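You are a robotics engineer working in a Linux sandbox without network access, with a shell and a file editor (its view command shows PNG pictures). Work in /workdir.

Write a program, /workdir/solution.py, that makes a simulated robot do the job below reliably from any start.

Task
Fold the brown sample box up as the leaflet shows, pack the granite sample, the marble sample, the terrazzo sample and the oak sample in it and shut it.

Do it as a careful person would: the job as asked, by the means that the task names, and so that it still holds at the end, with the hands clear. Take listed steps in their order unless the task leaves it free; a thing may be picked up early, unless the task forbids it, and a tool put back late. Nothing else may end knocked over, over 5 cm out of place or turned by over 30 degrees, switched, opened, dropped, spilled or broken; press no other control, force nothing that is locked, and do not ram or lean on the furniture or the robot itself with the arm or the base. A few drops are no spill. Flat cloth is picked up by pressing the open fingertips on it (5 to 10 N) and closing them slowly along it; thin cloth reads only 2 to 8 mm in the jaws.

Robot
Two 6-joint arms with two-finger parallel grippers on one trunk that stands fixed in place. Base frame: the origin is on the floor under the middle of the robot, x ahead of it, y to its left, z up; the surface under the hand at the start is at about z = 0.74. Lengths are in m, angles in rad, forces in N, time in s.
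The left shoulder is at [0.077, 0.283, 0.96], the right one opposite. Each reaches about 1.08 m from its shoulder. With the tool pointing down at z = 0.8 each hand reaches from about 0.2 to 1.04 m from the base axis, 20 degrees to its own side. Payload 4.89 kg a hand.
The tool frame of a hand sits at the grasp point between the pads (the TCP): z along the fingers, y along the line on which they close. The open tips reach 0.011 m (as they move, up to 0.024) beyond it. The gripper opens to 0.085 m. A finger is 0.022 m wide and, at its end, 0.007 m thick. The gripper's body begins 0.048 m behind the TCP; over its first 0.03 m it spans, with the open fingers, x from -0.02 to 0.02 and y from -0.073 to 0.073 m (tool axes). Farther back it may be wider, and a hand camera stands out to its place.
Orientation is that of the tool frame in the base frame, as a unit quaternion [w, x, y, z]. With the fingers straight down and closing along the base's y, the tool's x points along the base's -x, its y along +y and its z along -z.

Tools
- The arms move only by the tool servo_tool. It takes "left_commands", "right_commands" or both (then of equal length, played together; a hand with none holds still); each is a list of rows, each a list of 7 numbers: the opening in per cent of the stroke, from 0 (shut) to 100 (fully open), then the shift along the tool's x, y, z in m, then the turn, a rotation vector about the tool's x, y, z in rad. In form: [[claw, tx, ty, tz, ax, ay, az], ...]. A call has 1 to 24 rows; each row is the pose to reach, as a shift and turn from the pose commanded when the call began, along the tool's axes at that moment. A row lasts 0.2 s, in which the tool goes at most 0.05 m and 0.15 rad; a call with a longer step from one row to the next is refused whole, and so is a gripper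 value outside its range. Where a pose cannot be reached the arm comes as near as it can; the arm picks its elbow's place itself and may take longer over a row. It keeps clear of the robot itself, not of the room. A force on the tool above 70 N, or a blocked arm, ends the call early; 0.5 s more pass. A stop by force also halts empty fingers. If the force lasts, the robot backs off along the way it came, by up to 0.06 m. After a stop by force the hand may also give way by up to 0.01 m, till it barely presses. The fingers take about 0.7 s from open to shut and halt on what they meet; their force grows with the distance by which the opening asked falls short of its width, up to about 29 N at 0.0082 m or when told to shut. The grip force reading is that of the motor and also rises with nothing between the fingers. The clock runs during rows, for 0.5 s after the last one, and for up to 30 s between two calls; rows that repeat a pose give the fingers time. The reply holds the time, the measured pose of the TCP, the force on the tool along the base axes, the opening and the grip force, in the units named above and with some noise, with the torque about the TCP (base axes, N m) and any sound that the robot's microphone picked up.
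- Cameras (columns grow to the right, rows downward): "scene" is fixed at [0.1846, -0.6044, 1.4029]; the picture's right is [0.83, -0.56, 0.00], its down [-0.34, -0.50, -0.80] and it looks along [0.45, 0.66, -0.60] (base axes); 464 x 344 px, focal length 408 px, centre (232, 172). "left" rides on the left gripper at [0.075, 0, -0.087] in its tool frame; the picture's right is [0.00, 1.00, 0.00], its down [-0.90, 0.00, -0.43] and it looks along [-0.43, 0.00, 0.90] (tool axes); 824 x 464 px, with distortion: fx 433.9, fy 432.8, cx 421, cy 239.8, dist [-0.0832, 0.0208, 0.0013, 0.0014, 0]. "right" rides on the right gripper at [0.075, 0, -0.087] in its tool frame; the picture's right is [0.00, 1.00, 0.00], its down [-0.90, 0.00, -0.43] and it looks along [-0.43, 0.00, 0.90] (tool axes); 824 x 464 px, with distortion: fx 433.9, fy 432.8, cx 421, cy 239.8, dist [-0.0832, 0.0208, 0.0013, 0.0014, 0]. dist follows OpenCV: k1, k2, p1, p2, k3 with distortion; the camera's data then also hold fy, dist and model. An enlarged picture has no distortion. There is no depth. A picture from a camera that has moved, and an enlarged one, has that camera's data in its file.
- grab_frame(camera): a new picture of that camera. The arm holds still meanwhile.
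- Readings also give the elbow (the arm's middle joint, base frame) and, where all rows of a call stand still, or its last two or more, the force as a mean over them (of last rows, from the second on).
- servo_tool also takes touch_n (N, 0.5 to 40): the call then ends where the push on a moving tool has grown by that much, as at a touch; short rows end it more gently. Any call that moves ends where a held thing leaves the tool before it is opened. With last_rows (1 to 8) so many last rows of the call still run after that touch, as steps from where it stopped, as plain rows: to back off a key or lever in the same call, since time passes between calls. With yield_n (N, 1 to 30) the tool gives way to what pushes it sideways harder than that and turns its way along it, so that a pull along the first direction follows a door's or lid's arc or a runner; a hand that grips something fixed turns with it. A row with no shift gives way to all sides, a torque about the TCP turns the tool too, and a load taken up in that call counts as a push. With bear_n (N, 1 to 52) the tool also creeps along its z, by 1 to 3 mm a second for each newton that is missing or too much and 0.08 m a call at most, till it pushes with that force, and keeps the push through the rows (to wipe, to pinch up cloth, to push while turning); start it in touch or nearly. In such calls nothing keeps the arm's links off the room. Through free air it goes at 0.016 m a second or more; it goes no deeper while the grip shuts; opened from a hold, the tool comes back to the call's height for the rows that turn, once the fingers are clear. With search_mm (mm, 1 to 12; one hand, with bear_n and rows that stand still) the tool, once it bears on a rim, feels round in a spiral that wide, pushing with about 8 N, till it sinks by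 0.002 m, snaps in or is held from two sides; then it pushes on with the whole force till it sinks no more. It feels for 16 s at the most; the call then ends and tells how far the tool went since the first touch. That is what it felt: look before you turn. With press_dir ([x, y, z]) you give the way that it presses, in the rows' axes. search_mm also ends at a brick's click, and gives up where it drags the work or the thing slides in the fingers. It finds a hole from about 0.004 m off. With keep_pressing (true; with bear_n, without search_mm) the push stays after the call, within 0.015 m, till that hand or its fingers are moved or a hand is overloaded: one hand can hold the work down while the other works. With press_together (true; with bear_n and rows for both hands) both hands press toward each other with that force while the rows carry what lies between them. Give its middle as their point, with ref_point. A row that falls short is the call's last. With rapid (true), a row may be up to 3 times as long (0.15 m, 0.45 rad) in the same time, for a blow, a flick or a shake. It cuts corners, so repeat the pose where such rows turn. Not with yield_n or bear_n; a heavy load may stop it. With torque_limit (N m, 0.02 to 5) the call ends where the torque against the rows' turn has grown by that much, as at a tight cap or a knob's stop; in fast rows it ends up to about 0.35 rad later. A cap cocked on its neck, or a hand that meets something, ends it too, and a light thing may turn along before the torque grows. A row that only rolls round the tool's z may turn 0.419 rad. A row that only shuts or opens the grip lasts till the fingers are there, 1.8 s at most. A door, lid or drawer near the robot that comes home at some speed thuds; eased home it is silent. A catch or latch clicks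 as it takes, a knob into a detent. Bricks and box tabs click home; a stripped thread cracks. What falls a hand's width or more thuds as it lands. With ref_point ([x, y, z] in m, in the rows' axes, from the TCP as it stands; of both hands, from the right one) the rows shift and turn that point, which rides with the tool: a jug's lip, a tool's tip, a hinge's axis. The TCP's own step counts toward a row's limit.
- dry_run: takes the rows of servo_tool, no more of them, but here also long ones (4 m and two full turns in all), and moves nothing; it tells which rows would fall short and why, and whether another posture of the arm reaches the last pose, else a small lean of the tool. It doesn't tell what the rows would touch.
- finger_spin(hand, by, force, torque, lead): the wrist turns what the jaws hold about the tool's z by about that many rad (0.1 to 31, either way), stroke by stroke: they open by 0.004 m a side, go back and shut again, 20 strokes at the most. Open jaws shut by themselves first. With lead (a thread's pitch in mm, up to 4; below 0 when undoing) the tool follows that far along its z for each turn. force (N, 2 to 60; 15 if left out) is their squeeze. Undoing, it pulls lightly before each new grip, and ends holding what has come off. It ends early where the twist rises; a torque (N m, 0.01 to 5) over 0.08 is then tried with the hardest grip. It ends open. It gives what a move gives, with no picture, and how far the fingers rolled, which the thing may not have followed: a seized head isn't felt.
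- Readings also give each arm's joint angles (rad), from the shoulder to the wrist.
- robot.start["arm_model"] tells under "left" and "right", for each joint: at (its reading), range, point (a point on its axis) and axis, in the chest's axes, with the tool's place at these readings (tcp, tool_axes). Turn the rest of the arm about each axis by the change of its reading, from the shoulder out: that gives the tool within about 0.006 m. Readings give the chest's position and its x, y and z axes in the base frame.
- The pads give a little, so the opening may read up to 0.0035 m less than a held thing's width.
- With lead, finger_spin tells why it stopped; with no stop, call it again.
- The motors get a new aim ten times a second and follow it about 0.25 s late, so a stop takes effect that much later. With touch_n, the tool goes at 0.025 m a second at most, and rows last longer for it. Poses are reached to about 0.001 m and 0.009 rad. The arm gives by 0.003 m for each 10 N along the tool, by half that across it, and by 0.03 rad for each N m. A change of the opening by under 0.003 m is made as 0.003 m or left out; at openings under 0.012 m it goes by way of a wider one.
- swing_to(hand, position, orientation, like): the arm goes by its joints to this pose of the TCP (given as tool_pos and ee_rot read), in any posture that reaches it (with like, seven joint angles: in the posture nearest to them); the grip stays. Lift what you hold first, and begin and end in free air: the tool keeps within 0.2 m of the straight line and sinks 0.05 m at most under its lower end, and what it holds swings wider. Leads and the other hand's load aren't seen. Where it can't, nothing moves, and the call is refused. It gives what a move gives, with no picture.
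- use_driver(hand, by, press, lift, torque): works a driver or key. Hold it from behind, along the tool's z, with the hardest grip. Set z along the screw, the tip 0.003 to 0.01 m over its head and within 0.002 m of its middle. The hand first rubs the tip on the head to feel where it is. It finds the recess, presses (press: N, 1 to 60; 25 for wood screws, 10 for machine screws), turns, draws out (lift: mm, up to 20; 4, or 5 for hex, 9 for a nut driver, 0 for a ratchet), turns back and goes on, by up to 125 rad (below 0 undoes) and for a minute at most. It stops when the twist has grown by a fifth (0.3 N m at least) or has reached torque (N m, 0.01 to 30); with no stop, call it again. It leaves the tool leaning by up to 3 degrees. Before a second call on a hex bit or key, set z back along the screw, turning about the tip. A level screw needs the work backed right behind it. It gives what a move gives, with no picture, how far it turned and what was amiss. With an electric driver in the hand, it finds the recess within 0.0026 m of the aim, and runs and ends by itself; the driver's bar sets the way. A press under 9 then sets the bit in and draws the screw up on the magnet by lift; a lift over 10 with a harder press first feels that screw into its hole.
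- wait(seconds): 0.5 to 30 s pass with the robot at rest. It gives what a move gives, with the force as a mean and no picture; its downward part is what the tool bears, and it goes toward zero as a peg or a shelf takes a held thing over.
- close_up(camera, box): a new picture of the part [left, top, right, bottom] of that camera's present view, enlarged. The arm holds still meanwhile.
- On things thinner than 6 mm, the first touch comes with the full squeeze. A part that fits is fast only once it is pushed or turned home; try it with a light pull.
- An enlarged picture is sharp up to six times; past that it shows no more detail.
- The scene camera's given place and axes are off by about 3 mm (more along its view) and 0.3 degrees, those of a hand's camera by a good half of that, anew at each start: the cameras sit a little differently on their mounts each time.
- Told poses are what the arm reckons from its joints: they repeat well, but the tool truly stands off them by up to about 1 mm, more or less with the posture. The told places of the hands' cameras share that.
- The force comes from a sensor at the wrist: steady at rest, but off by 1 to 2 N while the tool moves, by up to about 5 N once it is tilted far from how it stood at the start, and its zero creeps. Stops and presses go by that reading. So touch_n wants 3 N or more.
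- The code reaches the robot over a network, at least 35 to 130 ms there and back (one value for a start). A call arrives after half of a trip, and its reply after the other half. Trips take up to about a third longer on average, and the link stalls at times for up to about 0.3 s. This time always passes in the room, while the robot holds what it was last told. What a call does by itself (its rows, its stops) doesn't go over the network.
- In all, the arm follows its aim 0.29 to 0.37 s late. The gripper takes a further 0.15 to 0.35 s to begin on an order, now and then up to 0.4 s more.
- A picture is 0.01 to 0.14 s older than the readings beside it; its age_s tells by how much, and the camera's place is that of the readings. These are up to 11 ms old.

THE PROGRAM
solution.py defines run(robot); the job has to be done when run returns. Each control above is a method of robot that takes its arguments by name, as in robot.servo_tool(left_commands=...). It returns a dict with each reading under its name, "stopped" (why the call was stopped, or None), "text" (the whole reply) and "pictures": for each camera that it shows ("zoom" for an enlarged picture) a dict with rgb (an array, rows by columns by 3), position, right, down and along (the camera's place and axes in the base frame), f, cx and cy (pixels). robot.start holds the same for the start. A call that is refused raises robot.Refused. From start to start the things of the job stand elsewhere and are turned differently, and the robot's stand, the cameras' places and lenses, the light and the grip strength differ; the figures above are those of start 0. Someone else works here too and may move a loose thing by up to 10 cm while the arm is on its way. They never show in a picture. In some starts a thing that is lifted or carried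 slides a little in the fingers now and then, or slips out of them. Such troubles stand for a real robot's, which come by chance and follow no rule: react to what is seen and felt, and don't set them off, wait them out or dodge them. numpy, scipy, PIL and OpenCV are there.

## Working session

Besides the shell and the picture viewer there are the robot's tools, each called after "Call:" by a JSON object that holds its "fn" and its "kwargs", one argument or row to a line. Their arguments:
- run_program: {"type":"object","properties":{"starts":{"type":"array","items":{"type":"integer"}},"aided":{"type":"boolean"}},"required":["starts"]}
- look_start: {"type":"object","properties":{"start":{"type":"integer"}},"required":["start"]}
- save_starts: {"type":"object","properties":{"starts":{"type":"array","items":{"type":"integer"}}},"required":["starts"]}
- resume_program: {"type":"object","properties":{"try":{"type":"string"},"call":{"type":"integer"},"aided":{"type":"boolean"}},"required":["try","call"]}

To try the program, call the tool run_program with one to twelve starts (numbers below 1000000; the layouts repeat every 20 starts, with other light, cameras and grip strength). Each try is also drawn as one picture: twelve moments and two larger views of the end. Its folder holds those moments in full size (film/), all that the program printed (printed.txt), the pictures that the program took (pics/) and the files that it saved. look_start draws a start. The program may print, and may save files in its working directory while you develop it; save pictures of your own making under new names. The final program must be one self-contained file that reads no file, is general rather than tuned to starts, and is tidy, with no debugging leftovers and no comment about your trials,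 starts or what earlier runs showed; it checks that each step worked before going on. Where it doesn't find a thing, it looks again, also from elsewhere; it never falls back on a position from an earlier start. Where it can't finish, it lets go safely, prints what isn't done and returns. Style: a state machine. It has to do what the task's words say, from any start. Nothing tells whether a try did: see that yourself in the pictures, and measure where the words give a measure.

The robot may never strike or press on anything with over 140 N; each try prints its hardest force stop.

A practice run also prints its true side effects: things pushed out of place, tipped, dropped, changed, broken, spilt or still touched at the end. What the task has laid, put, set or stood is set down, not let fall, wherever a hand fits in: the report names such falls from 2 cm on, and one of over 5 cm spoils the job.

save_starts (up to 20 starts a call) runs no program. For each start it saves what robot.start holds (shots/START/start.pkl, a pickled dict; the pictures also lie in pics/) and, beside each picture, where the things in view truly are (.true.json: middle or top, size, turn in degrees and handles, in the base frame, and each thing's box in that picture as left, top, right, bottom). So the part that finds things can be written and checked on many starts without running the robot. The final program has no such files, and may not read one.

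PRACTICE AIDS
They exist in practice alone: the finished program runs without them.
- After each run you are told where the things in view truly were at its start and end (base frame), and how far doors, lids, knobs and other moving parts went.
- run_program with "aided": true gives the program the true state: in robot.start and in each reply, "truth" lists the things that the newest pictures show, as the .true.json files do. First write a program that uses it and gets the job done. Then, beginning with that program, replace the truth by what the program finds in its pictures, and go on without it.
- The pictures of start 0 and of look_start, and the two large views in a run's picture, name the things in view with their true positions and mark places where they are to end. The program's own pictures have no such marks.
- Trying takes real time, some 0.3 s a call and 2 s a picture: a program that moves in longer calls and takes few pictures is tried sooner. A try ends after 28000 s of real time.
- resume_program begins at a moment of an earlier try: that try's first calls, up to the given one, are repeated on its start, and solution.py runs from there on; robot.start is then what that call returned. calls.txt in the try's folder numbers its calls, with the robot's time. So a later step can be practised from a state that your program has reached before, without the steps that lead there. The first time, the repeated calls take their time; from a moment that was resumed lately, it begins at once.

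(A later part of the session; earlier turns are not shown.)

```bash
cd /workdir; cat src/a_base.py src/c_robot.py
```

```text
"""Fold the sample box as the leaflet shows, pack the four samples in it and shut it.

Lengths are in mm and angles in degrees; only Rig and View speak the robot's units.
The work is laid out in the box's own frame: u leads away from the robot, v toward the
lid and z up from the table. The "front" hand is the one on the side of the front wall,
the "rear" hand the one on the side of the lid.
"""
import re
from collections import Counter, namedtuple
from contextlib import suppress
from itertools import product

import cv2
import numpy as np
from scipy import ndimage
from scipy.spatial import cKDTree
from scipy.spatial.distance import cdist
from scipy.spatial.transform import Rotation

U, V, Z = np.eye(3)
TABLE = 740.0
NEAR, FAR = -1, 1


class Snag(Exception):
    """A step did not go as it should; the hands back off and it is tried again."""


def best(options, merit_of, enough):
    """The first option whose merit is enough, else the one with most; and that merit."""
    rated = []
    for option in options:
        rated.append((option, merit_of(option)))
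        if rated[-1][1] >= enough:
            break
    return max(rated, key=lambda pair: pair[1])


# ------------------------------------------------------------------ geometry

def vec(*xs):
    return np.array(xs, float)


def unit(v):
    return v / np.linalg.norm(v)


def sin(deg):
    return np.sin(np.radians(deg))


def cos(deg):
    return np.cos(np.radians(deg))


def swing(a, b, deg):
    """The direction a, turned by deg toward b."""
    return a * cos(deg) + b * sin(deg)


def turn(rotvec):
    """The matrix of a rotation vector in degrees."""
    return cv2.Rodrigues(np.radians(rotvec))[0]


def turn_between(a, b):
    """The rotation vector, in the axes a, that turns them into the axes b."""
    return np.degrees(Rotation.from_matrix(a.T @ b).as_rotvec())


Pose = namedtuple("Pose", "point axes gap")  # of a TCP in the base frame; gap None keeps the opening


def between(a, b, share):
    return Pose(a.point + (b.point - a.point) * share, a.axes @ turn(turn_between(a.axes, b.axes) * share), b.gap)


def interpolate(starts, ways, step, twist):
    """Cut the hands' ways, which run side by side, into steps of at most that length and turn."""
    now, steps = {hand: starts[hand] for hand in ways}, []
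    for i in range(max(map(len, ways.values()))):
        goal = {hand: way[min(i, len(way) - 1)] for hand, way in ways.items()}
        goal = {hand: p if p.gap is not None else p._replace(gap=now[hand].gap) for hand, p in goal.items()}
        count = max(max(np.linalg.norm(goal[h].point - now[h].point) / step,
                        np.linalg.norm(turn_between(now[h].axes, goal[h].axes)) / twist) for h in ways)
        count = max(1, int(np.ceil(count)))
        steps += [{h: between(now[h], goal[h], (j + 1) / count) for h in ways} for j in range(count)]
        now = goal
    return steps


def pointing(along, camera):
    """Tool axes with the fingers along a direction and the camera as near as may be to a side."""
    z = unit(along)
    x = unit(camera - z * (camera @ z))
    return np.c_[x, np.cross(z, x), z]


def leaning(toward, deg, camera):
    """Tool axes with the fingers down and the wrist leaning toward a side."""
    return pointing(-swing(Z, toward, deg), camera)


DOWN = pointing(-Z, -U)


def tip(gap=0):
    """The middle between the fingertips, in tool axes."""
    return vec(0, 0, np.interp(gap, [0, 20, 43, 60, 75, 85], [24, 24, 22, 19, 15, 11.5]))


def tip_edge(axes, toward):
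    """The point of the shut fingertips that lies farthest in a direction, in tool axes."""
    x, y, _ = toward @ axes
    return tip() + vec(11 * np.sign(x) * (abs(x) > 0.02), 7 * np.sign(y) * (abs(y) > 0.02), 0)


# ------------------------------------------------------------------ the box

CARD = 2.9
MID = CARD / 2
SIDE_U, WALL_V, EAR_V = 91.5, 86.5, 83.2
WALL, WALL_TOP, INNER_WALL = 49.1, 6.8, 47.7
LID, WING_U, FLAP = 163.1, 87.0, 41.0
RIM = WALL + CARD
SAMPLE = vec(48, 60, 20)
SAMPLE_NAMES = ["granite", "marble", "terrazzo", "oak"]
# Where the samples go, and which side of them the jaws span. The middle comes first, since
# the fingers need the room beside it; the upper layer is a reserve.
Slot = namedtuple("Slot", "u v width layer heading", defaults=(0, 0))
SLOTS = [Slot(0, 36, 48), Slot(0, -33, 48), Slot(53.5, 1.5, 60), Slot(-53.5, 1.5, 60),
         Slot(0, 36, 48, 1), Slot(0, -33, 48, 1)]
LEAFLET_LEAN = 33

Panel = namedtuple("Panel", "parent hinge outward outline")  # as it lies in the flat blank


def cut_blank():
    """The panels of the blank; those that come in pairs are named (kind, NEAR or FAR)."""
    def both_sides(half):
        return half + [(-u, v) for u, v in reversed(half)]

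    panels = {
        "floor": (None, (0, 0), V, both_sides([(91.5, -86.5), (91.5, 86.5)])),
        "front": ("floor", (0, -86.5), -V, both_sides([(93, -86.5), (93, -135.5)])),
        "top": ("front", (0, -135.5), -V, both_sides([(88.7, -135.5), (88.7, -142.3)])),
        "inner": ("top", (0, -142.3), -V, both_sides([(88.7, -142.3), (86, -190)])),
        "back": ("floor", (0, 86.5), V, both_sides([(91.7, 86.5), (91.7, 135.6)])),
        "lid": ("back", (0, 135.6), V, both_sides([(88, 135.6), (88, 298.7)])),
        "flap": ("lid", (0, 298.7), V, both_sides([(82, 298.7), (70.5, 339.5)])),
    }
    pairs = {
        "side": ("floor", (91.5, 0), U, [(91.5, -83.5), (139.2, -83.5), (139.2, 83.5), (91.5, 83.5)]),
        "front ear": ("side", (0, -83.2), -V,
                      [(94.5, -83.2), (139, -83.2), (139, -123.5), (129, -143.5), (94.5, -143.5)]),
        "back ear": ("side", (0, 83.2), V, [(94.5, 83.2), (139, 83.2), (139, 119.5), (129, 139.5), (94.5, 139.5)]),
        "tab": ("inner", (0, -190), -V, [(69, -190), (67, -193), (37, -193), (35, -190)]),
        "wing": ("lid", (87, 0), U,
                 [(87, 142), (94, 144), (102, 149), (111, 158), (119, 170), (128, 187), (128, 276), (87, 292)]),
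    }
    blank = {name: Panel(parent, vec(*hinge, MID), outward, vec(*[(u, v, MID) for u, v in outline]))
             for name, (parent, hinge, outward, outline) in panels.items()}
    for (kind, (parent, hinge, outward, outline)), s in product(pairs.items(), (NEAR, FAR)):
        flip = vec(s, 1, 1)
        blank[kind, s] = Panel((parent, s) if parent in pairs else parent, vec(*hinge, MID) * flip, outward * flip,
                               vec(*[(u, v, MID) for u, v in outline]) * flip)
    return blank


BLANK = cut_blank()
CREASES = [name for name in BLANK if name != "floor" and name[0] != "tab"]


class Place:
    """A frame on the table, mirrored if its sense is -1."""

    def __init__(self, x, y, heading, sense=1, height=0):
        self.x, self.y, self.heading, self.sense = x, y, heading, sense
        self.origin = vec(x, y, TABLE + height)
        self.axes = np.c_[swing(U, V, heading), sense * swing(V, -U, heading), Z]

    def to_base(self, points):
        return self.origin + points @ self.axes.T

    def from_base(self, points):
        return (points - self.origin) @ self.axes

    def distance(self, other):
        return np.linalg.norm(self.origin - other.origin)

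    def pose(self, point, axes=DOWN, ref=tip(), gap=None):
        """The pose that puts the tool's point ref at a point of this frame."""
        return Pose(self.to_base(point - axes @ ref), self.axes @ axes * vec(1, self.sense, 1), gap)

    def where(self, pose, ref=tip()):
        """Where in this frame a pose puts the tool's point ref."""
        return self.from_base(pose.point + pose.axes @ (ref * vec(1, self.sense, 1)))


def fold_up(folds):
    """For each panel, the rotation and shift that take it from the flat blank to these fold angles."""
    moves = {None: (np.eye(3), np.zeros(3))}
    for name, panel in BLANK.items():
        axes, shift = moves[panel.parent]
        fold = turn(vec(panel.outward[1], -panel.outward[0], 0) * folds.get(name, 0))
        moves[name] = axes @ fold, shift + axes @ (panel.hinge - fold @ panel.hinge)
    return moves


def lid_axes(back, lid):
    """The middle of the lid's hinge, the way along the lid and the normal on its inner face."""
    return vec(0, WALL_V, MID) + WALL * swing(V, Z, back), swing(V, Z, back + lid), swing(Z, -V, back + lid)


def on_panel(hinge, outward, inward, angle, reach):
    """The point of a panel's outer face at that reach from its hinge, when folded toward inward."""
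    return hinge + reach * swing(outward, inward, angle) - MID * swing(inward, -outward, angle)


def box_solids(place, folds):
    """The corners of each panel, in the base frame."""
    moves, solids = fold_up(folds), []
    for name, panel in BLANK.items():
        corners = np.vstack([panel.outline - Z * MID, panel.outline + Z * MID])
        solids.append(place.to_base(corners @ moves[name][0].T + moves[name][1]))
    return solids


def sample_solids(place, depth=SAMPLE[2]):
    """The corners of a sample, from its top down to that depth."""
    return [place.to_base(np.array(list(product((-0.5, 0.5), (-0.5, 0.5), (1, 1 - depth / SAMPLE[2])))) * SAMPLE)]


def box_points(place, folds, spacing=8):
    """Points that cover the box, in the base frame."""
    moves, points = fold_up(folds), []
    for name, panel in BLANK.items():
        low, high = panel.outline.min(0), panel.outline.max(0)
        grid = product(*(np.linspace(low[i], high[i], int((high[i] - low[i]) / spacing) + 2) for i in range(2)), [MID])
        points.append(np.array(list(grid)) @ moves[name][0].T + moves[name][1])
    return place.to_base(np.vstack(points))


def sample_points(place, level=1, share=1):
    """A grid of points across that share of a sample, at a level from its bottom (0) to its top (1)."""
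    steps = np.linspace(-0.5, 0.5, 10) * share
    return place.to_base(np.array(list(product(steps, steps, [level]))) * SAMPLE)
# ------------------------------------------------------------------ the arms

def gripper_balls(gap):
    """Balls (x, y, z, radius) in tool axes that cover the gripper and its camera."""
    half, end = gap / 2, tip(gap)[2]
    balls = [(0, 0, -68, 20), (0, 0, -92, 39), (0, 0, -120, 39)]
    for s in (-1, 1):
        balls += [(0, 22 * s, -70, 20), (82, 12 * s, -97, 20), (55, 12 * s, -110, 12), (-38, 12 * s, -95, 14)]
        for x in (-1, 1):
            balls += [(7.5 * x, s * (half + 3.5), end - d, 3.5) for d in (3.5, 12, 22, 32)]
            balls += [(7 * x, s * (half + y), end - d, 7.5) for d, y in ((13, 6), (25, 11), (37, 17), (48, 23))]
            knuckle = np.linspace((s * (half + 22), end - 48), (s * (52 + 0.27 * half), -66), 4)[1:]
            balls += [(10 * x, y, z, 10) for y, z in knuckle]
    return np.array(balls, float)


def sample_balls(width):
    """Balls in tool axes that cover a sample held across that side."""
    length = SAMPLE[:2].sum() - width
    xs, ys = (np.linspace(4 - side / 2, side / 2 - 4, 5) for side in (length, width))
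    return np.array(list(product(xs, ys, tip(width)[2] - vec(1, 13), [7])))


def placed(balls, axes, shift):
    return np.c_[balls[:, :3] @ axes.T + shift, balls[:, 3]]


class Arm:
    """The kinematics of one arm, to weigh moves before they are made. Joint angles are in rad."""

    JOINTS = [0, 1, 3, 4, 5, 6]

    def __init__(self, model, chest):
        self.home = np.array(model["at"])[self.JOINTS]
        self.low, self.high = np.array(model["range"])[self.JOINTS].T
        self.pivots = (np.array(model["point"])[self.JOINTS] + chest) * 1000
        self.spindles = np.array([unit(a) for a in np.array(model["axis"], float)[self.JOINTS]])
        self.tcp = (np.array(model["tcp"]) + chest) * 1000
        self.tool = Rotation.from_matrix(np.array(model["tool_axes"]).T).as_matrix()

        def tube(a, b, radius, count):
            return np.c_[np.linspace(a, b, count), np.full(count, radius)]

        _, shoulder, elbow, first, second, _ = self.pivots
        third = self.tcp - 242 * self.tool[:, 2]
        across, onward = unit(second - first), unit(third - second)
        self.links = [
            (1, tube(shoulder, elbow + 131 * across, 88, 8)),
            (2, tube(elbow, elbow + 131 * across, 70, 3)),
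            (2, tube(elbow, first, 45, 9)),
            (2, tube(first - 20 * across, first + 50 * across, 42, 3)),
            (3, tube(second, second - 60 * across, 40, 2)),
            (3, tube(second - 25 * onward, second + 50 * onward, 42, 4)),
            (4, tube(third - 25 * self.tool[:, 2], third + 90 * self.tool[:, 2], 42, 6)),
        ]

    def chain(self, joints):
        """The rotation and shift of each link from where it is in the model."""
        axes, shift, moves = np.eye(3), np.zeros(3), []
        turns = Rotation.from_rotvec(self.spindles * (joints - self.home)[:, None]).as_matrix()
        for pivot, joint in zip(self.pivots, turns):
            axes, shift = axes @ joint, shift + axes @ (pivot - joint @ pivot)
            moves.append((axes, shift))
        return moves

    def solve(self, pose, joints):
        """The joint angles next to the given ones that reach a pose, or None."""
        for _ in range(15):
            moves = self.chain(joints)
            point, axes = moves[-1][0] @ self.tcp + moves[-1][1], moves[-1][0] @ self.tool
            error = np.r_[pose.point - point, 300 * axes @ np.radians(turn_between(axes, pose.axes))]
            if np.abs(error).max() < 1:
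                return joints
            spindles = np.array([r @ a for (r, _), a in zip(moves, self.spindles)])
            pivots = np.array([r @ p + t for (r, t), p in zip(moves, self.pivots)])
            jacobian = np.c_[np.cross(spindles, point - pivots), 300 * spindles].T
            change = np.linalg.solve(jacobian.T @ jacobian + 10 * np.eye(6), jacobian.T @ error)
            joints = np.clip(joints + np.clip(change, -0.3, 0.3), self.low, self.high)
        return None

    def slack(self, joints):
        """How far the joints are from their limits, from a stretched elbow and from a straight wrist."""
        limits = np.degrees(np.minimum(joints - self.low, self.high - joints))
        return min(limits.min(), limits[2] - 8, np.degrees(np.arcsin(abs(np.sin(joints[4])))) - 12)

    def balls(self, joints, pose):
        moves = self.chain(joints)
        return np.vstack([placed(balls, *moves[link]) for link, balls in self.links]
                         + [placed(gripper_balls(pose.gap), pose.axes, pose.point)])


class Hand:
    """One hand: its readings, the pose that it was last told, and moves of it alone."""

    def __init__(self, rig, name):
        self.rig, self.name = rig, name
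        self.arm = Arm(rig.robot.start["arm_model"][name], np.array(rig.robot.start["chest position"]))
        self.aim = self.pose
        self.zero = np.zeros(3)

    def reading(self, name):
        return np.array(self.rig.readings[f"{self.name}_{name}"], float)

    @property
    def gap(self):
        return float(self.reading("finger_gap")) * 1000

    @property
    def pose(self):
        axes = Rotation.from_quat(np.roll(self.reading("ee_rot"), -1)).as_matrix()
        return Pose(self.reading("tool_pos") * 1000, axes, self.gap)

    @property
    def joints(self):
        return self.reading("joint angles")[Arm.JOINTS]

    @property
    def force(self):
        return self.reading("contact_force") - self.zero

    def take_aim(self):
        """Count the next moves from where the hand really is."""
        self.aim = self.pose._replace(gap=self.aim.gap)

    def tare(self):
        """With the hand at rest and free, count moves and forces from here."""
        self.take_aim()
        self.zero = self.reading("contact_force")

    def shifted(self, shift, gap=None):
        return Pose(self.aim.point + shift, self.aim.axes, gap)

    def reaches(self, *way):
        joints = self.joints
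        for step in interpolate({self: self.aim}, {self: way}, 100, 25):
            joints = self.arm.solve(step[self], joints)
            if joints is None:
                return False
        return True

    def move(self, *way, **how):
        return self.rig.move({self: way}, **how)

    def set_gap(self, gap):
        self.move(self.shifted(0, gap), dwell=3)

    def approach(self, *way):
        """Go slowly where nothing should be in the way."""
        if self.move(*way, step=10, touch=10):
            raise Snag(f"the {self.name} hand met something in its way")
        self.tare()

    def bear(self, push, tolerance=2.5, alone=False):
        """Press with that force (if alone, with none across it); tell whether it was reached."""
        heed = np.eye(3) if alone else np.outer(unit(push), unit(push))
        for _ in range(5):
            missing = heed @ (push + self.force)
            if np.abs(missing).max() < tolerance:
                return True
            self.move(self.shifted(np.clip(0.36 * missing, -6, 6)), step=4, dwell=1)
        return np.abs(heed @ (push + self.force)).max() < 2 * tolerance

    def ease_off(self):
        """Take the push off without sliding."""
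        self.move(self.pose._replace(gap=None), step=5)


class Rig:
    """Both hands, moved along ways of poses."""

    ROWS = 24

    def __init__(self, robot):
        self.robot = robot
        self.readings = robot.start
        self.clicked = False
        self.left, self.right = self.hands = [Hand(self, "left"), Hand(self, "right")]

    def move(self, ways, step=45, twist=8, dwell=0, touch=None, carrying=False):
        """Move the hands along their ways together; tell whether a touch ended the move."""
        steps = interpolate({hand: hand.aim for hand in ways}, ways, step, twist)
        steps += steps[-1:] * dwell
        while steps:
            count = min(self.ROWS, int(140 / twist)) if self.turns_far(steps) else self.ROWS
            batch = steps[:count]
            orders = {f"{hand.name}_commands": [self.row(hand.aim, s[hand]) for s in batch] for hand in ways}
            if touch:
                orders["touch_n"] = touch
            try:
                self.note(self.robot.servo_tool(**orders))
            except self.robot.Refused as refusal:
                raise Snag(refusal) from refusal
            for hand in ways:
                hand.aim = batch[-1][hand]
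            why = self.readings["stopped"]
            if "out of reach" in self.readings["text"]:
                why = "a limit of the arm's reach was met"
            if why:
                row = re.search(r"row (\d+)", why)
                ahead = steps[int(row[1]) - 1:] if row else steps
                rest = {hand: [s.get(hand, hand.aim) for s in ahead] for hand in self.hands}
                for hand in self.hands:
                    hand.take_aim()
                if "held thing" in why and not carrying:  # only springy card that gave way
                    return self.move(rest, step, twist, 0, touch)
                if touch and not re.search("held thing|limit|block", why):
                    return True
                raise Snag(why)
            steps = steps[count:]
        return False

    def turns_far(self, steps):
        return any(np.linalg.norm(turn_between(hand.aim.axes, pose.axes)) > 140
                   for step in steps[:self.ROWS] for hand, pose in step.items())

    @staticmethod
    def row(start, pose):
        shift = (pose.point - start.point) @ start.axes / 1000
        rotvec = np.radians(turn_between(start.axes, pose.axes))
        return [float(x) for x in (np.clip(pose.gap / 0.85, 0, 100), *shift, *rotvec)]

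    def wait(self, seconds):
        self.note(self.robot.wait(seconds=seconds))

    def note(self, readings):
        self.readings = readings
        self.clicked |= "click" in readings["text"]

    def margin(self, ways, obstacles=None, load=None, starts=None):
        """The least room that the hands' ways leave: in mm to obstacles and the other arm, in degrees in the joints.

        load holds the balls, in tool axes, of what the moving hand carries.
        """
        poses = {hand: hand.aim for hand in self.hands}
        joints = {hand: hand.joints for hand in self.hands}
        least, steps = np.inf, []
        for moving, weigh in ([(starts, False)] if starts else []) + [(ways, True)]:
            for step in interpolate(poses, moving, 30 if weigh else 150, 15 if weigh else 30):
                poses.update(step)
                steps.append(dict(poses))
                for hand, pose in step.items():
                    joints[hand] = hand.arm.solve(pose, joints[hand])
                    if joints[hand] is None:
                        return -np.inf
                if not weigh:
                    continue
                balls = {hand: hand.arm.balls(joints[hand], poses[hand]) for hand in self.hands}
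                a, b = balls.values()
                least = min(least, (cdist(a[:, :3], b[:, :3]) - a[:, 3:] - b[:, 3]).min() - 12)
                for hand, pose in step.items() if obstacles else ():
                    own = balls[hand] if load is None else np.vstack([balls[hand], placed(load, pose.axes, pose.point)])
                    least = min(least, hand.arm.slack(joints[hand]), (obstacles.query(own[:, :3])[0] - own[:, 3]).min())
        return least - 50 if least > -10 and self.falls_short(steps) else least

    def falls_short(self, steps):
        """Ask the robot whether it would fail to reach any of these poses."""
        steps = steps[::-1][::len(steps) // self.ROWS + 1][::-1]
        orders = {f"{hand.name}_commands": [self.row(hand.aim, step[hand]) for step in steps] for hand in self.hands}
        with suppress(self.robot.Refused):
            return "fall short" in self.robot.dry_run(**orders)["text"]
        return False
```

```bash
cd /workdir; sed -n 1,290p src/d_job.py
```

```text
# ------------------------------------------------------------------ the job

SIDES = [("side", FAR), ("side", NEAR)]
EARS = [("front ear", NEAR), ("front ear", FAR), ("back ear", FAR), ("back ear", NEAR)]
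WINGS = [("wing", FAR), ("wing", NEAR)]
ROLL = ["front", "top", "inner"]
COVER = ["back", "lid"]
# Places of the left hand from which it looks over the table; the right hand mirrors them.
STATIONS = [(420, 240, 1090), (640, 240, 1060), (480, 430, 1060), (740, 370, 1080), (540, 130, 1070)]
# Ways to tuck the wings: the wing that the rear hand takes, and how the rear and the front hand lean.
TUCKS = [(NEAR, 20, 10, 35), (FAR, 20, 20, 35), (FAR, 20, 20, 10), (NEAR, 20, 5, 45),
         (FAR, 14, 20, 35), (NEAR, 20, 5, 20), (FAR, 8, 20, 35)]
Carry = namedtuple("Carry", "hand take put height detour")
CREEP = 6  # seconds for which a fold is held, so that the card springs back less


class Job:
    """The state machine. Each state looks whether its step is done; if so it names the next
    state, if not it does the step and names itself."""

    def __init__(self, robot):
        self.rig = Rig(robot)
        self.sight = Sight(self.rig)
        self.visits, self.chosen, self.snagged = Counter(), [], Counter()

    def run(self):
        state = self.survey
        while state and self.visits[state] < 12:
            self.visits[state] += 1
            self.chosen.clear()
            try:
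                state = state()
            except Snag as snag:
                print(f"{state.__name__}: {snag}")
                self.snagged.update(self.chosen)
                self.back_off()
        if state:
            self.back_off()
            print(f"not done: {state.__name__.replace('_', ' ')}, and the steps after it")
        if len(self.sight.packed) < len(SAMPLE_NAMES):
            print("not packed:", ", ".join(name for name in SAMPLE_NAMES if name not in self.sight.packed.values()))

    # ---- what all states share

    @property
    def box(self):
        return self.sight.box

    @property
    def folds(self):
        return self.sight.folds

    @property
    def front(self):
        return self.rig.right if self.box.sense > 0 else self.rig.left

    @property
    def rear(self):
        return self.other(self.front)

    def other(self, hand):
        return self.rig.left if hand is self.rig.right else self.rig.right

    def own(self, hand):
        """The direction, in the box's frame, of a hand's own side."""
        return -V if hand is self.front else V

    def choose(self, options, room_of, enough):
        """The first option that leaves enough room, and that room; options that led to a snag come last."""
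        option, room = best(sorted(options, key=self.snagged.__getitem__), room_of, enough)
        self.chosen.append(option)
        return option, room

    def nudge(self, hand, shift, gap=None):
        return hand.shifted(self.box.axes @ shift, gap)

    def over_the_top(self, hand, goal):
        """A way to a pose that crosses above the box; a wound wrist turns the long way round."""
        level = box_points(self.box, self.folds, 200)[:, 2].max() + 55
        level = max(level, TABLE + 84, min(hand.aim.point[2], goal.point[2]))
        start, end = (p._replace(point=vec(*p.point[:2], max(level, p.point[2]))) for p in (hand.aim, goal))
        short = between(start, end, 0.5)
        long = short._replace(axes=short.axes @ turn(Z * 180))
        unwind = not hand.reaches(short, end) and hand.reaches(long, end)
        return [start, long if unwind else short, end, goal]

    def travel(self, goals):
        """Take free hands to these poses; one waits for the other if they would come too close."""
        ways = {hand: self.over_the_top(hand, goal) for hand, goal in goals.items()}
        if len(ways) > 1:
            orders = [ways] + [{**ways, hand: [hand.aim] * len(way) + way} for hand, way in ways.items()]
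            ways, _ = best(orders, lambda order: self.rig.margin(order), enough=8)
        self.rig.move(ways)

    def lookout(self, hand, u=-55, z=290):
        return self.box.pose(vec(u, 0, z) + 130 * self.own(hand), gap=85)

    def look(self, panels=(), hands=None):
        """Measure the box's place and these folds with the cameras of the free hands; both also note the samples."""
        hands = hands or self.rig.hands
        for spot in ((), (-20, 340), (-90, 340)):
            self.travel({hand: self.lookout(hand, *spot) for hand in hands})
            views = [self.sight.take(hand) for hand in hands]
            if self.sight.follow(views, panels):
                if len(views) > 1:
                    self.sight.spot_samples(views)
                return
        raise Snag("the box does not look as it should")

    def back_off(self):
        """Let go of everything and draw both hands back along their fingers."""
        for hand in self.rig.hands:
            with suppress(Snag):
                hand.ease_off()
                if hand.gap > 2:
                    hand.set_gap(min(85, hand.gap + 35))
            if hand.aim.point[2] < TABLE + 240:
                with suppress(Snag):
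                    hand.move(hand.shifted(-60 * hand.aim.axes[:, 2]), step=12)
            hand.take_aim()

    def pin_pose(self, hand, spot, height):
        axes = leaning(self.own(hand), 30, self.own(hand))
        return self.box.pose(spot + Z * height, axes, tip_edge(axes, -Z), 0)

    def pin(self, hand, spot, newtons=52, brace=0 * U):
        """Press the box's floor on the table with one hand, braced to a side, and look at it with the other."""
        helper = self.other(hand)
        self.travel({hand: self.pin_pose(hand, spot, 70), helper: self.lookout(helper)})
        hand.approach(self.pin_pose(hand, spot, CARD + 7))
        hand.move(self.pin_pose(hand, spot, CARD - 0.33 * newtons), step=5, dwell=1)
        if not hand.bear(self.box.axes @ brace - Z * newtons, 3.5, alone=True):
            raise Snag("nothing to press on")
        self.look(hands=[helper])
        if np.linalg.norm(self.box.where(hand.pose, tip_edge(self.box.axes.T @ hand.aim.axes, -Z))[:2] - spot[:2]) > 25:
            raise Snag("the box has been moved")

    def unpin(self, hand):
        hand.ease_off()
        hand.move(self.nudge(hand, Z * 6), step=5)

    def pinch_pose(self, hand, s, reach, lean, height=0, gap=None):
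        axes = leaning(self.own(hand), lean, self.own(hand))
        return self.box.pose(vec(s * SIDE_U, 0, 28 + height) + reach * self.own(hand), axes, gap=gap)

    def pinch(self, hand, s, reach, lean):
        """Take a side wall between the fingers, which stands it upright, and look with the other hand."""
        helper = self.other(hand)
        out = self.box.axes @ U * s * 30 * cos(self.folds["side", s])
        above, low = (self.pinch_pose(hand, s, reach, lean, height, 44) for height in (50, 0))
        self.travel({hand: above._replace(point=above.point + out), helper: self.lookout(helper)})
        hand.approach(low._replace(point=low.point + out))
        hand.move(low, low._replace(gap=0), step=5, dwell=3)
        if not 1.5 < hand.gap < 7:
            raise Snag("the side wall is not between the fingers")

    def unpinch(self, hand):
        hand.ease_off()
        hand.set_gap(44)
        hand.move(self.nudge(hand, Z * 50))

    # ---- finding the things

    def overview(self, x, y, z):
        self.rig.move({hand: [Pose(vec(x, side * y, z), DOWN, 85)] for hand, side in zip(self.rig.hands, (1, -1))})
        return [self.sight.take(hand) for hand in self.rig.hands]

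    def find_samples(self):
        for station in STATIONS:
            if len(self.sight.loose) + len(self.sight.packed) < len(SAMPLE_NAMES):
                self.sight.spot_samples(self.overview(*station))

    def survey(self):
        """Find the blank, true the cameras on it, and find the samples and the leaflet."""
        views = self.overview(*STATIONS[0])
        for station in STATIONS[1:]:
            views = views[-2:] + self.overview(*station)
            if self.sight.find_blank(views):
                break
        else:
            raise Snag("the blank is not in sight")
        close = []
        for hand in self.rig.hands:
            helper = self.other(hand)
            self.rig.move({helper: [self.box.pose(vec(-60, 0, 290) + 300 * self.own(helper))]})
            for angle in (70, 0, -70):
                camera = self.box.axes.T @ -swing(U, V if hand is self.rig.right else -V, angle)
                hand.move(self.box.pose(vec(-20, 20, 250), pointing(-Z, camera)))
                close.append(self.sight.take(hand))
        if not self.sight.calibrate(close):
            raise Snag("the pictures of the blank do not agree")
        self.sight.find_leaflet(views + close)
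        self.sight.find_table_edge(views + close)
        self.sight.spot_samples(views + close)
        self.rig.move({hand: [self.lookout(hand)] for hand in self.rig.hands})
        self.find_samples()
        return self.raise_sides

    # ---- leaflet step 2: the sides

    def pry_pose(self, outward, point):
        """The shut fingers touch that point from outside, upright but rolled so that only one meets the table."""
        axes = turn(4 * outward) @ leaning(outward, -1, -U if abs(outward @ U) > 0.5 else outward)
        return self.box.pose(point, axes, tip_edge(axes, -outward), 0)

    def pry(self, hand, hinge, outward, length, start, top):
        """Press a fingertip against a panel's edge and lift it along its arc by friction."""
        edge = hinge + length * swing(outward, Z, start)
        beside = vec(*edge[:2], max(0, edge[2] - 10)) + 6 * outward
        self.travel({hand: self.pry_pose(outward, beside + Z * 60)})
        hand.approach(self.pry_pose(outward, beside + Z * 6))
        hand.move(self.pry_pose(outward, beside - outward - Z * 1.2), step=3, dwell=1)
        if beside[2] == 0:
            hand.bear(-Z * 4.5, 1.3)
        hand.move(self.nudge(hand, -12.5 * outward), step=3, dwell=1)
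        push = 21 + 0.4 * hand.force[2]  # some of it goes as the finger leaves the table
        if start < 10 and not hand.bear(self.box.axes @ outward * -push, 2):
            raise Snag("the finger found no edge")

        def rise(angle):
            return (length - 8) * swing(outward, Z, angle) + Z * 0.4 * min(angle, 4)

        for end, pace in ((max(36, start + 6), 1), (top, 3)):  # slowly while the crease gives way
            angles = np.linspace(start, end, int((end - start) / pace) + 1)[1:]
            hand.move(*[self.nudge(hand, rise(angle) - rise(start)) for angle in angles], step=5)
            start = end
            if end < top and hand.force @ self.box.axes @ swing(outward, Z, end) < 2:
                raise Snag("the edge slipped off the finger")

    def side_room(self, s, hand, reach):
        spot = vec(s * SIDE_U, 0, MID) + reach * self.own(hand)
        way = [self.pry_pose(s * U, spot + s * U * (WALL + 6) + Z * z) for z in (60, 0)]
        way.append(self.pry_pose(s * U, on_panel(spot, s * U, Z, 136, 37)))
        holder = self.other(hand)
        starts = {hand: way[:1], holder: [self.pin_pose(holder, 25 * self.own(holder), 0)]}
        footing = way[1].point[0] - 10 - self.sight.table_edge
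        return min(footing, self.rig.margin({hand: way}, self.sight.obstacles(), starts=starts))

    def raise_sides(self):
        self.look(SIDES)
        todo = [side for side in SIDES if self.folds[side] < 68]
        if not todo:
            return self.fold_ears
        s = todo[0][1]
        options = [(hand, reach) for reach in (30, 5, 55, 70) for hand in (self.front, self.rear)]
        (hand, reach), room = self.choose(options, lambda option: self.side_room(s, *option), enough=4)
        if room < 2 and self.visits[self.make_room] < 3:
            return self.make_room
        holder = self.other(hand)
        self.pin(holder, 25 * self.own(holder), brace=8 * s * U)
        hinge, outward = vec(s * SIDE_U, 0, MID) + reach * self.own(hand), s * U
        angle = self.folds["side", s]

        def arc(t):
            return self.pry_pose(outward, on_panel(hinge, outward, Z, t, np.interp(t, [56, 90], [43, 37])))

        if angle < 45:
            self.pry(hand, hinge - Z * MID, outward, WALL, angle, 56)
            angle = 60
        else:
            start = on_panel(hinge, outward, Z, angle, 40) + outward * 18
            self.travel({hand: self.pry_pose(outward, start + Z * 60)})
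            hand.approach(self.pry_pose(outward, start))
        hand.move(*map(arc, np.linspace(angle, 136, 14)), step=7)
        self.rig.wait(CREEP)
        hand.move(self.nudge(hand, 20 * outward + Z * 15), self.nudge(hand, 40 * outward + Z * 50), step=10)
        self.folds["side", s] = 78
        self.unpin(holder)
        return self.raise_sides

    def make_room(self):
        """Slide the blank away from the table's edge and from what keeps the fingers from its own edges."""
        obstacles, flat = self.sight.obstacles(), box_points(self.box, self.folds, 15)
        footing = self.box.to_base(-(SIDE_U + WALL) * U)[0] - 20 - self.sight.table_edge

        def merit(shift):
            return min(obstacles.query(flat + shift)[0].min(), footing + shift[0])

        shift = max((20 * swing(U, V, angle) for angle in range(0, 360, 30)), key=merit)
        hand = self.front
        self.pin(hand, 60 * V, newtons=15)
        hand.move(hand.shifted(shift * 1.1), step=5, dwell=1)
        self.unpin(hand)
        self.sight.box = Place(*(self.box.origin + shift)[:2], self.box.heading, self.box.sense)
        return self.raise_sides

    # ---- leaflet step 3: the ears

    def fold_ears(self):
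        self.look(SIDES + EARS)
```

```bash
cd /workdir; sed -n 290,560p src/d_job.py
```

```text
        self.look(SIDES + EARS)
        todo = [ear for ear in EARS if self.folds[ear] < 75]
        if not todo:
            return self.raise_front
        for ear in todo:
            self.fold_ear(*ear)
        return self.fold_ears

    def fold_ear(self, kind, s):
        hand = self.front if kind == "front ear" else self.rear
        holder, outward = self.other(hand), self.own(hand)
        self.pinch(holder, s, 30, 30)
        rest, self.folds["side", s] = self.folds["side", s], 90
        self.look(hands=[hand])
        hinge = vec(s * SIDE_U, 0, 30) + EAR_V * outward

        def arc(t, height=0):
            normal = -swing(-s * U, -outward, t)
            girth = max(np.abs(normal) @ vec(11, 7, 0), np.abs(normal) @ vec(7.5, 18, 0))
            return self.box.pose(on_panel(hinge, outward, -s * U, t, 34) + girth * normal + Z * height, gap=0)

        self.travel({hand: arc(-15, 45)})
        hand.approach(arc(-15))
        hand.move(*map(arc, np.linspace(-15, 155, 15)), step=12)
        self.rig.wait(CREEP)
        hand.move(*map(arc, np.linspace(155, 70, 7)), arc(70, 50), step=15)
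        self.unpinch(holder)
        self.folds.update({(kind, s): 88, ("side", s): rest})

    # ---- leaflet steps 4 and 5: the front wall

    def front_edge(self, u):
        return vec(u, -193 if 26 < abs(u) < 78 else -190, 0)

    def front_room(self, u):
        way = [self.pry_pose(-V, self.front_edge(u) - 6 * V + Z * z) for z in (60, 0)]
        starts = {self.front: way[:1], self.rear: [self.pin_pose(self.rear, vec(0.5 * u, 45, 0), 0)]}
        return self.rig.margin({self.front: way}, self.sight.obstacles(), starts=starts)

    def raise_front(self):
        self.look(ROLL)
        if self.folds["front"] > 30:
            return self.roll_front
        u, room = self.choose((0, 15, -15, 52, -52), self.front_room, enough=4)
        if room < 2 and self.visits[self.make_room] < 3:
            return self.make_room
        hand = self.front
        self.pin(self.rear, vec(0.5 * u, 45, 0), brace=-8 * V)

        def push(lean, point):
            axes = leaning(-V, lean, -V)
            return self.box.pose(point, axes, tip() - 11 * U, 0)

        def under(wall, bend):
            knee = vec(u, -WALL_V, MID) + 52 * swing(-V, Z, wall)
            return on_panel(knee, -V, Z, wall + bend, 38)

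        if sum(self.folds[name] for name in ROLL) < 14:
            self.pry(hand, vec(u, -139, 0), -V, -139 - self.front_edge(u)[1], 0, 59)
            radial = swing(-V, Z, 59)
            hand.move(self.nudge(hand, 10 * radial), self.nudge(hand, 10 * radial - 30 * V), step=10)
        else:
            self.travel({hand: push(30, vec(u, -200, 70))})
        hand.move(push(30, vec(u, -200, 45)), push(30, vec(u, -198, 12)), step=15)
        hand.move(push(30, vec(u, -175, 13)), step=6)
        path = ((5, 28), (15, 33), (30, 33), (45, 33), (60, 31), (75, 30), (90, 30))
        hand.move(*[push(30 * max(0, 1 - wall / 70), under(wall, bend)) for wall, bend in path], step=8)
        self.rig.wait(CREEP / 2)
        hand.move(push(0, under(75, 30)), push(0, under(60, 30)), push(0, under(60, 30) - 45 * V + Z * 10), step=15)
        self.folds.update(front=44, top=4, inner=21)
        self.unpin(self.rear)
        return self.raise_front

    def roll_pose(self, u, finger, v, z, lean, gap):
        """The pose that puts the tip of the inner (1) or outer (-1) finger at a point."""
        return self.box.pose(vec(u, v, z), leaning(-V, lean, -U), tip(gap) + V * finger * gap / 2, gap)

    def ridge_pose(self, s, slant, camera, z):
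        """The edge of the fingertips lies across the rolled wall's ridge."""
        toward = swing(V, s * U, slant)
        axes = leaning(toward, 35, camera * np.cross(toward, Z))
        return self.box.pose(vec(60 * s, -81, z), axes, tip_edge(axes, -Z), 0)

    def roll_room(self, option):
        s = option[0]
        ways = {self.front: [self.roll_pose(-45 * s, 0, -83, 15, 0, 10)],
                self.rear: [self.ridge_pose(*option, z) for z in (90, 45)]}
        return self.rig.margin(ways, self.sight.obstacles(), starts={hand: way[:1] for hand, way in ways.items()})

    def roll_front(self):
        """Roll the inner wall over between the open fingers, squeeze it flat and push its tabs home."""
        self.look(ROLL)
        if self.folds["front"] > 80:  # it stays upright only once its tabs have caught
            self.folds.update(dict.fromkeys(SIDES, 89), front=90, top=86, inner=94)
            return self.raise_lid
        options = [(s, slant, camera) for slant in (39, 25, 55) for s, camera in ((FAR, -1), (NEAR, 1), (NEAR, -1))]
        option, _ = self.choose(options, self.roll_room, enough=10)
        hand, presser, u = self.front, self.rear, -45 * option[0]
        self.pin(presser, vec(0, 45, 0), newtons=42)
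        if sum(self.folds[name] for name in ROLL) < 120:
            finger, lean = 1, 25
            path = [(-180, 90), (-165, 62), (-135, 74), (-103, 82), (-85, 84),
                    (-74, 81), (-66, 75), (-64, 67), (-64, 53)]
        else:  # it has been rolled before and has sprung back part of the way
            finger, lean = -1, 35
            path = [(-150, 75), (-140, 45)] + [on_panel(-WALL_V * V, -V, Z, t, 44)[1:] for t in (40, 55, 70, 90)]
        way = [self.roll_pose(u, finger, v, z, lean, 32) for v, z in path]
        self.travel({hand: way[0]})
        hand.move(way[1], dwell=2)
        hand.tare()
        hand.move(*way[2:], step=7)
        for v, z, lean, gap in ((-93, 40, 12, 32), (-91, 36, 0, 32), (-90.5, 29, 0, 29), (-89.5, 22, 0, 24),
                                (-88.5, 17, 0, 17), (-88.3, 17, 0, 10.5)):
            hand.move(self.roll_pose(u, -1, v, z, lean, gap), step=4, dwell=2)
        hand.move(self.roll_pose(u, 0, -83.1, 15, 0, 7), step=4, dwell=2)
        if not 7 < hand.gap < 12:
            raise Snag("the rolled wall is not between the fingers")
        self.unpin(presser)
        presser.move(self.nudge(presser, Z * 80), self.ridge_pose(*option, 90))
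        presser.approach(self.ridge_pose(*option, 62))
        self.rig.clicked = False
        presser.move(self.ridge_pose(*option, 43), step=4, dwell=1)
        for newtons in (35, 46, 55, 55, 55, 55):
            presser.bear(-Z * newtons, 3)
            hand.bear(-Z * 14, 5)
            self.rig.wait(2)
            if self.rig.clicked:
                break
        hand.ease_off()
        hand.set_gap(50)
        if self.rig.clicked:
            presser.bear(-Z * 55, 3)
            self.rig.wait(CREEP)
            self.folds.update(front=90, top=86, inner=94)
        presser.ease_off()
        presser.move(self.nudge(presser, Z * 30), self.nudge(presser, Z * 60 + V * 80), step=20)
        hand.move(self.nudge(hand, Z * 60), step=15)
        return self.roll_front

    # ---- leaflet steps 6 and 7: the lid

    def under_lid(self, back, lid, reach=185):
        axes = leaning(V, np.interp(back + lid, [20, 138], [30, 10]), V)
        hinge, along, inward = lid_axes(back, lid)
        return self.box.pose(hinge + reach * along - MID * inward, axes, tip() - 11 * U, 0)

    def hold_tray(self, way):
        """Hold the tray by the side wall that leaves the rear hand most room for its way."""
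        def room(option):
            grip = self.pinch_pose(self.front, option[0], 41, option[1], gap=3)
            starts = {self.front: [grip], self.rear: way[:1]}
            return self.rig.margin({self.front: [grip], self.rear: way}, self.sight.obstacles(), starts=starts)

        (s, lean), _ = self.choose(product((NEAR, FAR), (40, 30)), room, enough=12)
        self.pinch(self.front, s, 41, lean)

    def raise_lid(self):
        self.look(COVER)
        if self.folds["back"] > 28:
            return self.fold_wings
        hand, holder = self.rear, self.front
        path = ((15, 12), (30, 12), (45, 12), (60, 11), (75, 10), (90, 10), (90, 22), (90, 35), (90, 48))
        self.hold_tray([self.under_lid(*p) for p in path])
        self.look(hands=[hand])
        level, pivot = holder.aim, self.box.to_base(vec(0, -WALL_V - MID, 0))

        def tipped(angle):
            axes = turn(np.cross(self.box.axes @ V, Z) * angle)
            return Pose(pivot + axes @ (level.point - pivot), axes @ level.axes, None)

        beyond = self.under_lid(0, 0, 222)
        self.travel({hand: beyond._replace(point=beyond.point + Z * 100)})
        holder.move(tipped(5), tipped(10), step=10, twist=2)
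        hand.approach(beyond._replace(point=beyond.point + Z * 42))
        hand.move(self.under_lid(10, 0, 188), step=15)
        holder.move(tipped(5), tipped(0), step=10, twist=2)
        holder.bear(-Z * 18, 4)
        hand.move(*[self.under_lid(*p) for p in path], step=20)
        self.rig.wait(CREEP)
        hand.move(*[self.under_lid(*p) for p in ((88, 35), (75, 28), (60, 24), (45, 20), (36, 18))], step=25)
        hand.move(self.nudge(hand, Z * 90))
        self.folds.update(back=43, lid=23)
        self.unpinch(holder)
        return self.raise_lid

    def wing_pose(self, s, hold, angle, height=0, gap=None):
        """The fingers reach down along the lid and hold a wing that is folded by that angle."""
        camera, lean = hold
        hinge, along, inward = lid_axes(self.folds["back"], self.folds["lid"])
        wing = swing(s * U, inward, angle)
        point = hinge + s * WING_U * U + (108 + height) * along + 29 * wing
        return self.box.pose(point, pointing(-swing(along, wing, lean), -s * camera * wing), gap=gap)

    def wing_way(self, s, hold=(1, 10)):
        return [self.wing_pose(s, hold, *p) for p in ((60, 140, 60), (0, 140), (0, 0), (54, 0, 3), (108, 0))]

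    def flap_pose(self, back, lid, angle, height=0, gap=None):
        hinge, along, inward = lid_axes(back, lid)
        flap = swing(along, inward, angle)
        return self.box.pose(hinge + LID * along + (12 + height) * flap, pointing(-flap, -U), gap=gap)

    def grip_card(self, hand):
        hand.set_gap(0)
        if not 1.5 < hand.gap < 5:
            raise Snag("the card is not between the fingers")

    def fold_wings(self):
        self.look(COVER + WINGS)
        todo = [s for kind, s in WINGS if self.folds[kind, s] < 50]
        if not todo:
            return self.fold_flap
        hand = self.rear
        self.hold_tray(self.wing_way(todo[0]))
        for s in todo:
            self.look(COVER, [hand])
            holds, obstacles = [(camera, lean) for lean in (10, 4, 0) for camera in (1, -1)], self.sight.obstacles()
            hold, _ = self.choose(holds, lambda h: self.rig.margin({hand: self.wing_way(s, h)}, obstacles), enough=2)
            start = self.folds["wing", s]
            self.travel({hand: self.wing_pose(s, hold, 60, 140, 60)})
            hand.move(self.wing_pose(s, hold, start, 140), self.wing_pose(s, hold, start, 60))
            hand.approach(self.wing_pose(s, hold, start))
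            self.grip_card(hand)
            hand.move(*[self.wing_pose(s, hold, t) for t in np.linspace(start, 108, 10)], twist=6)
            self.rig.wait(CREEP)
            hand.move(*[self.wing_pose(s, hold, t) for t in (90, 75, 63)])
            hand.set_gap(24)
            hand.move(self.wing_pose(s, hold, 63, 140))
            self.folds["wing", s] = 62
        self.unpinch(self.front)
        return self.fold_wings

    def fold_flap(self):
        self.look(COVER + ["flap"])
        if self.folds["flap"] > 48:
            return self.pack
        hand = self.rear
        # The lid is leant back meanwhile, so that the wrist need not swing far over the tray.
        path = ((40, 22, 25), (38, 19, 50), (37, 17, 75), (35, 16, 90), (35, 16, 108))
        self.hold_tray([self.flap_pose(*p, gap=3) for p in path])
        self.look(COVER, [hand])
        back, lid, start = (self.folds[name] for name in COVER + ["flap"])
        self.travel({hand: self.flap_pose(back, lid, start, 70, 60)})
        hand.approach(self.flap_pose(back, lid, start))
        self.grip_card(hand)
        hand.move(*[self.flap_pose(*p) for p in path if p[2] > start], step=15, twist=6)
        self.rig.wait(CREEP)
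        hand.move(self.flap_pose(35, 16, 85), self.flap_pose(back, lid, 63), step=20)
        hand.set_gap(30)
        hand.move(self.flap_pose(back, lid, 63, 60))
        self.folds["flap"] = 61
        self.look(hands=[hand])
        self.unpinch(self.front)
        return self.fold_flap
```

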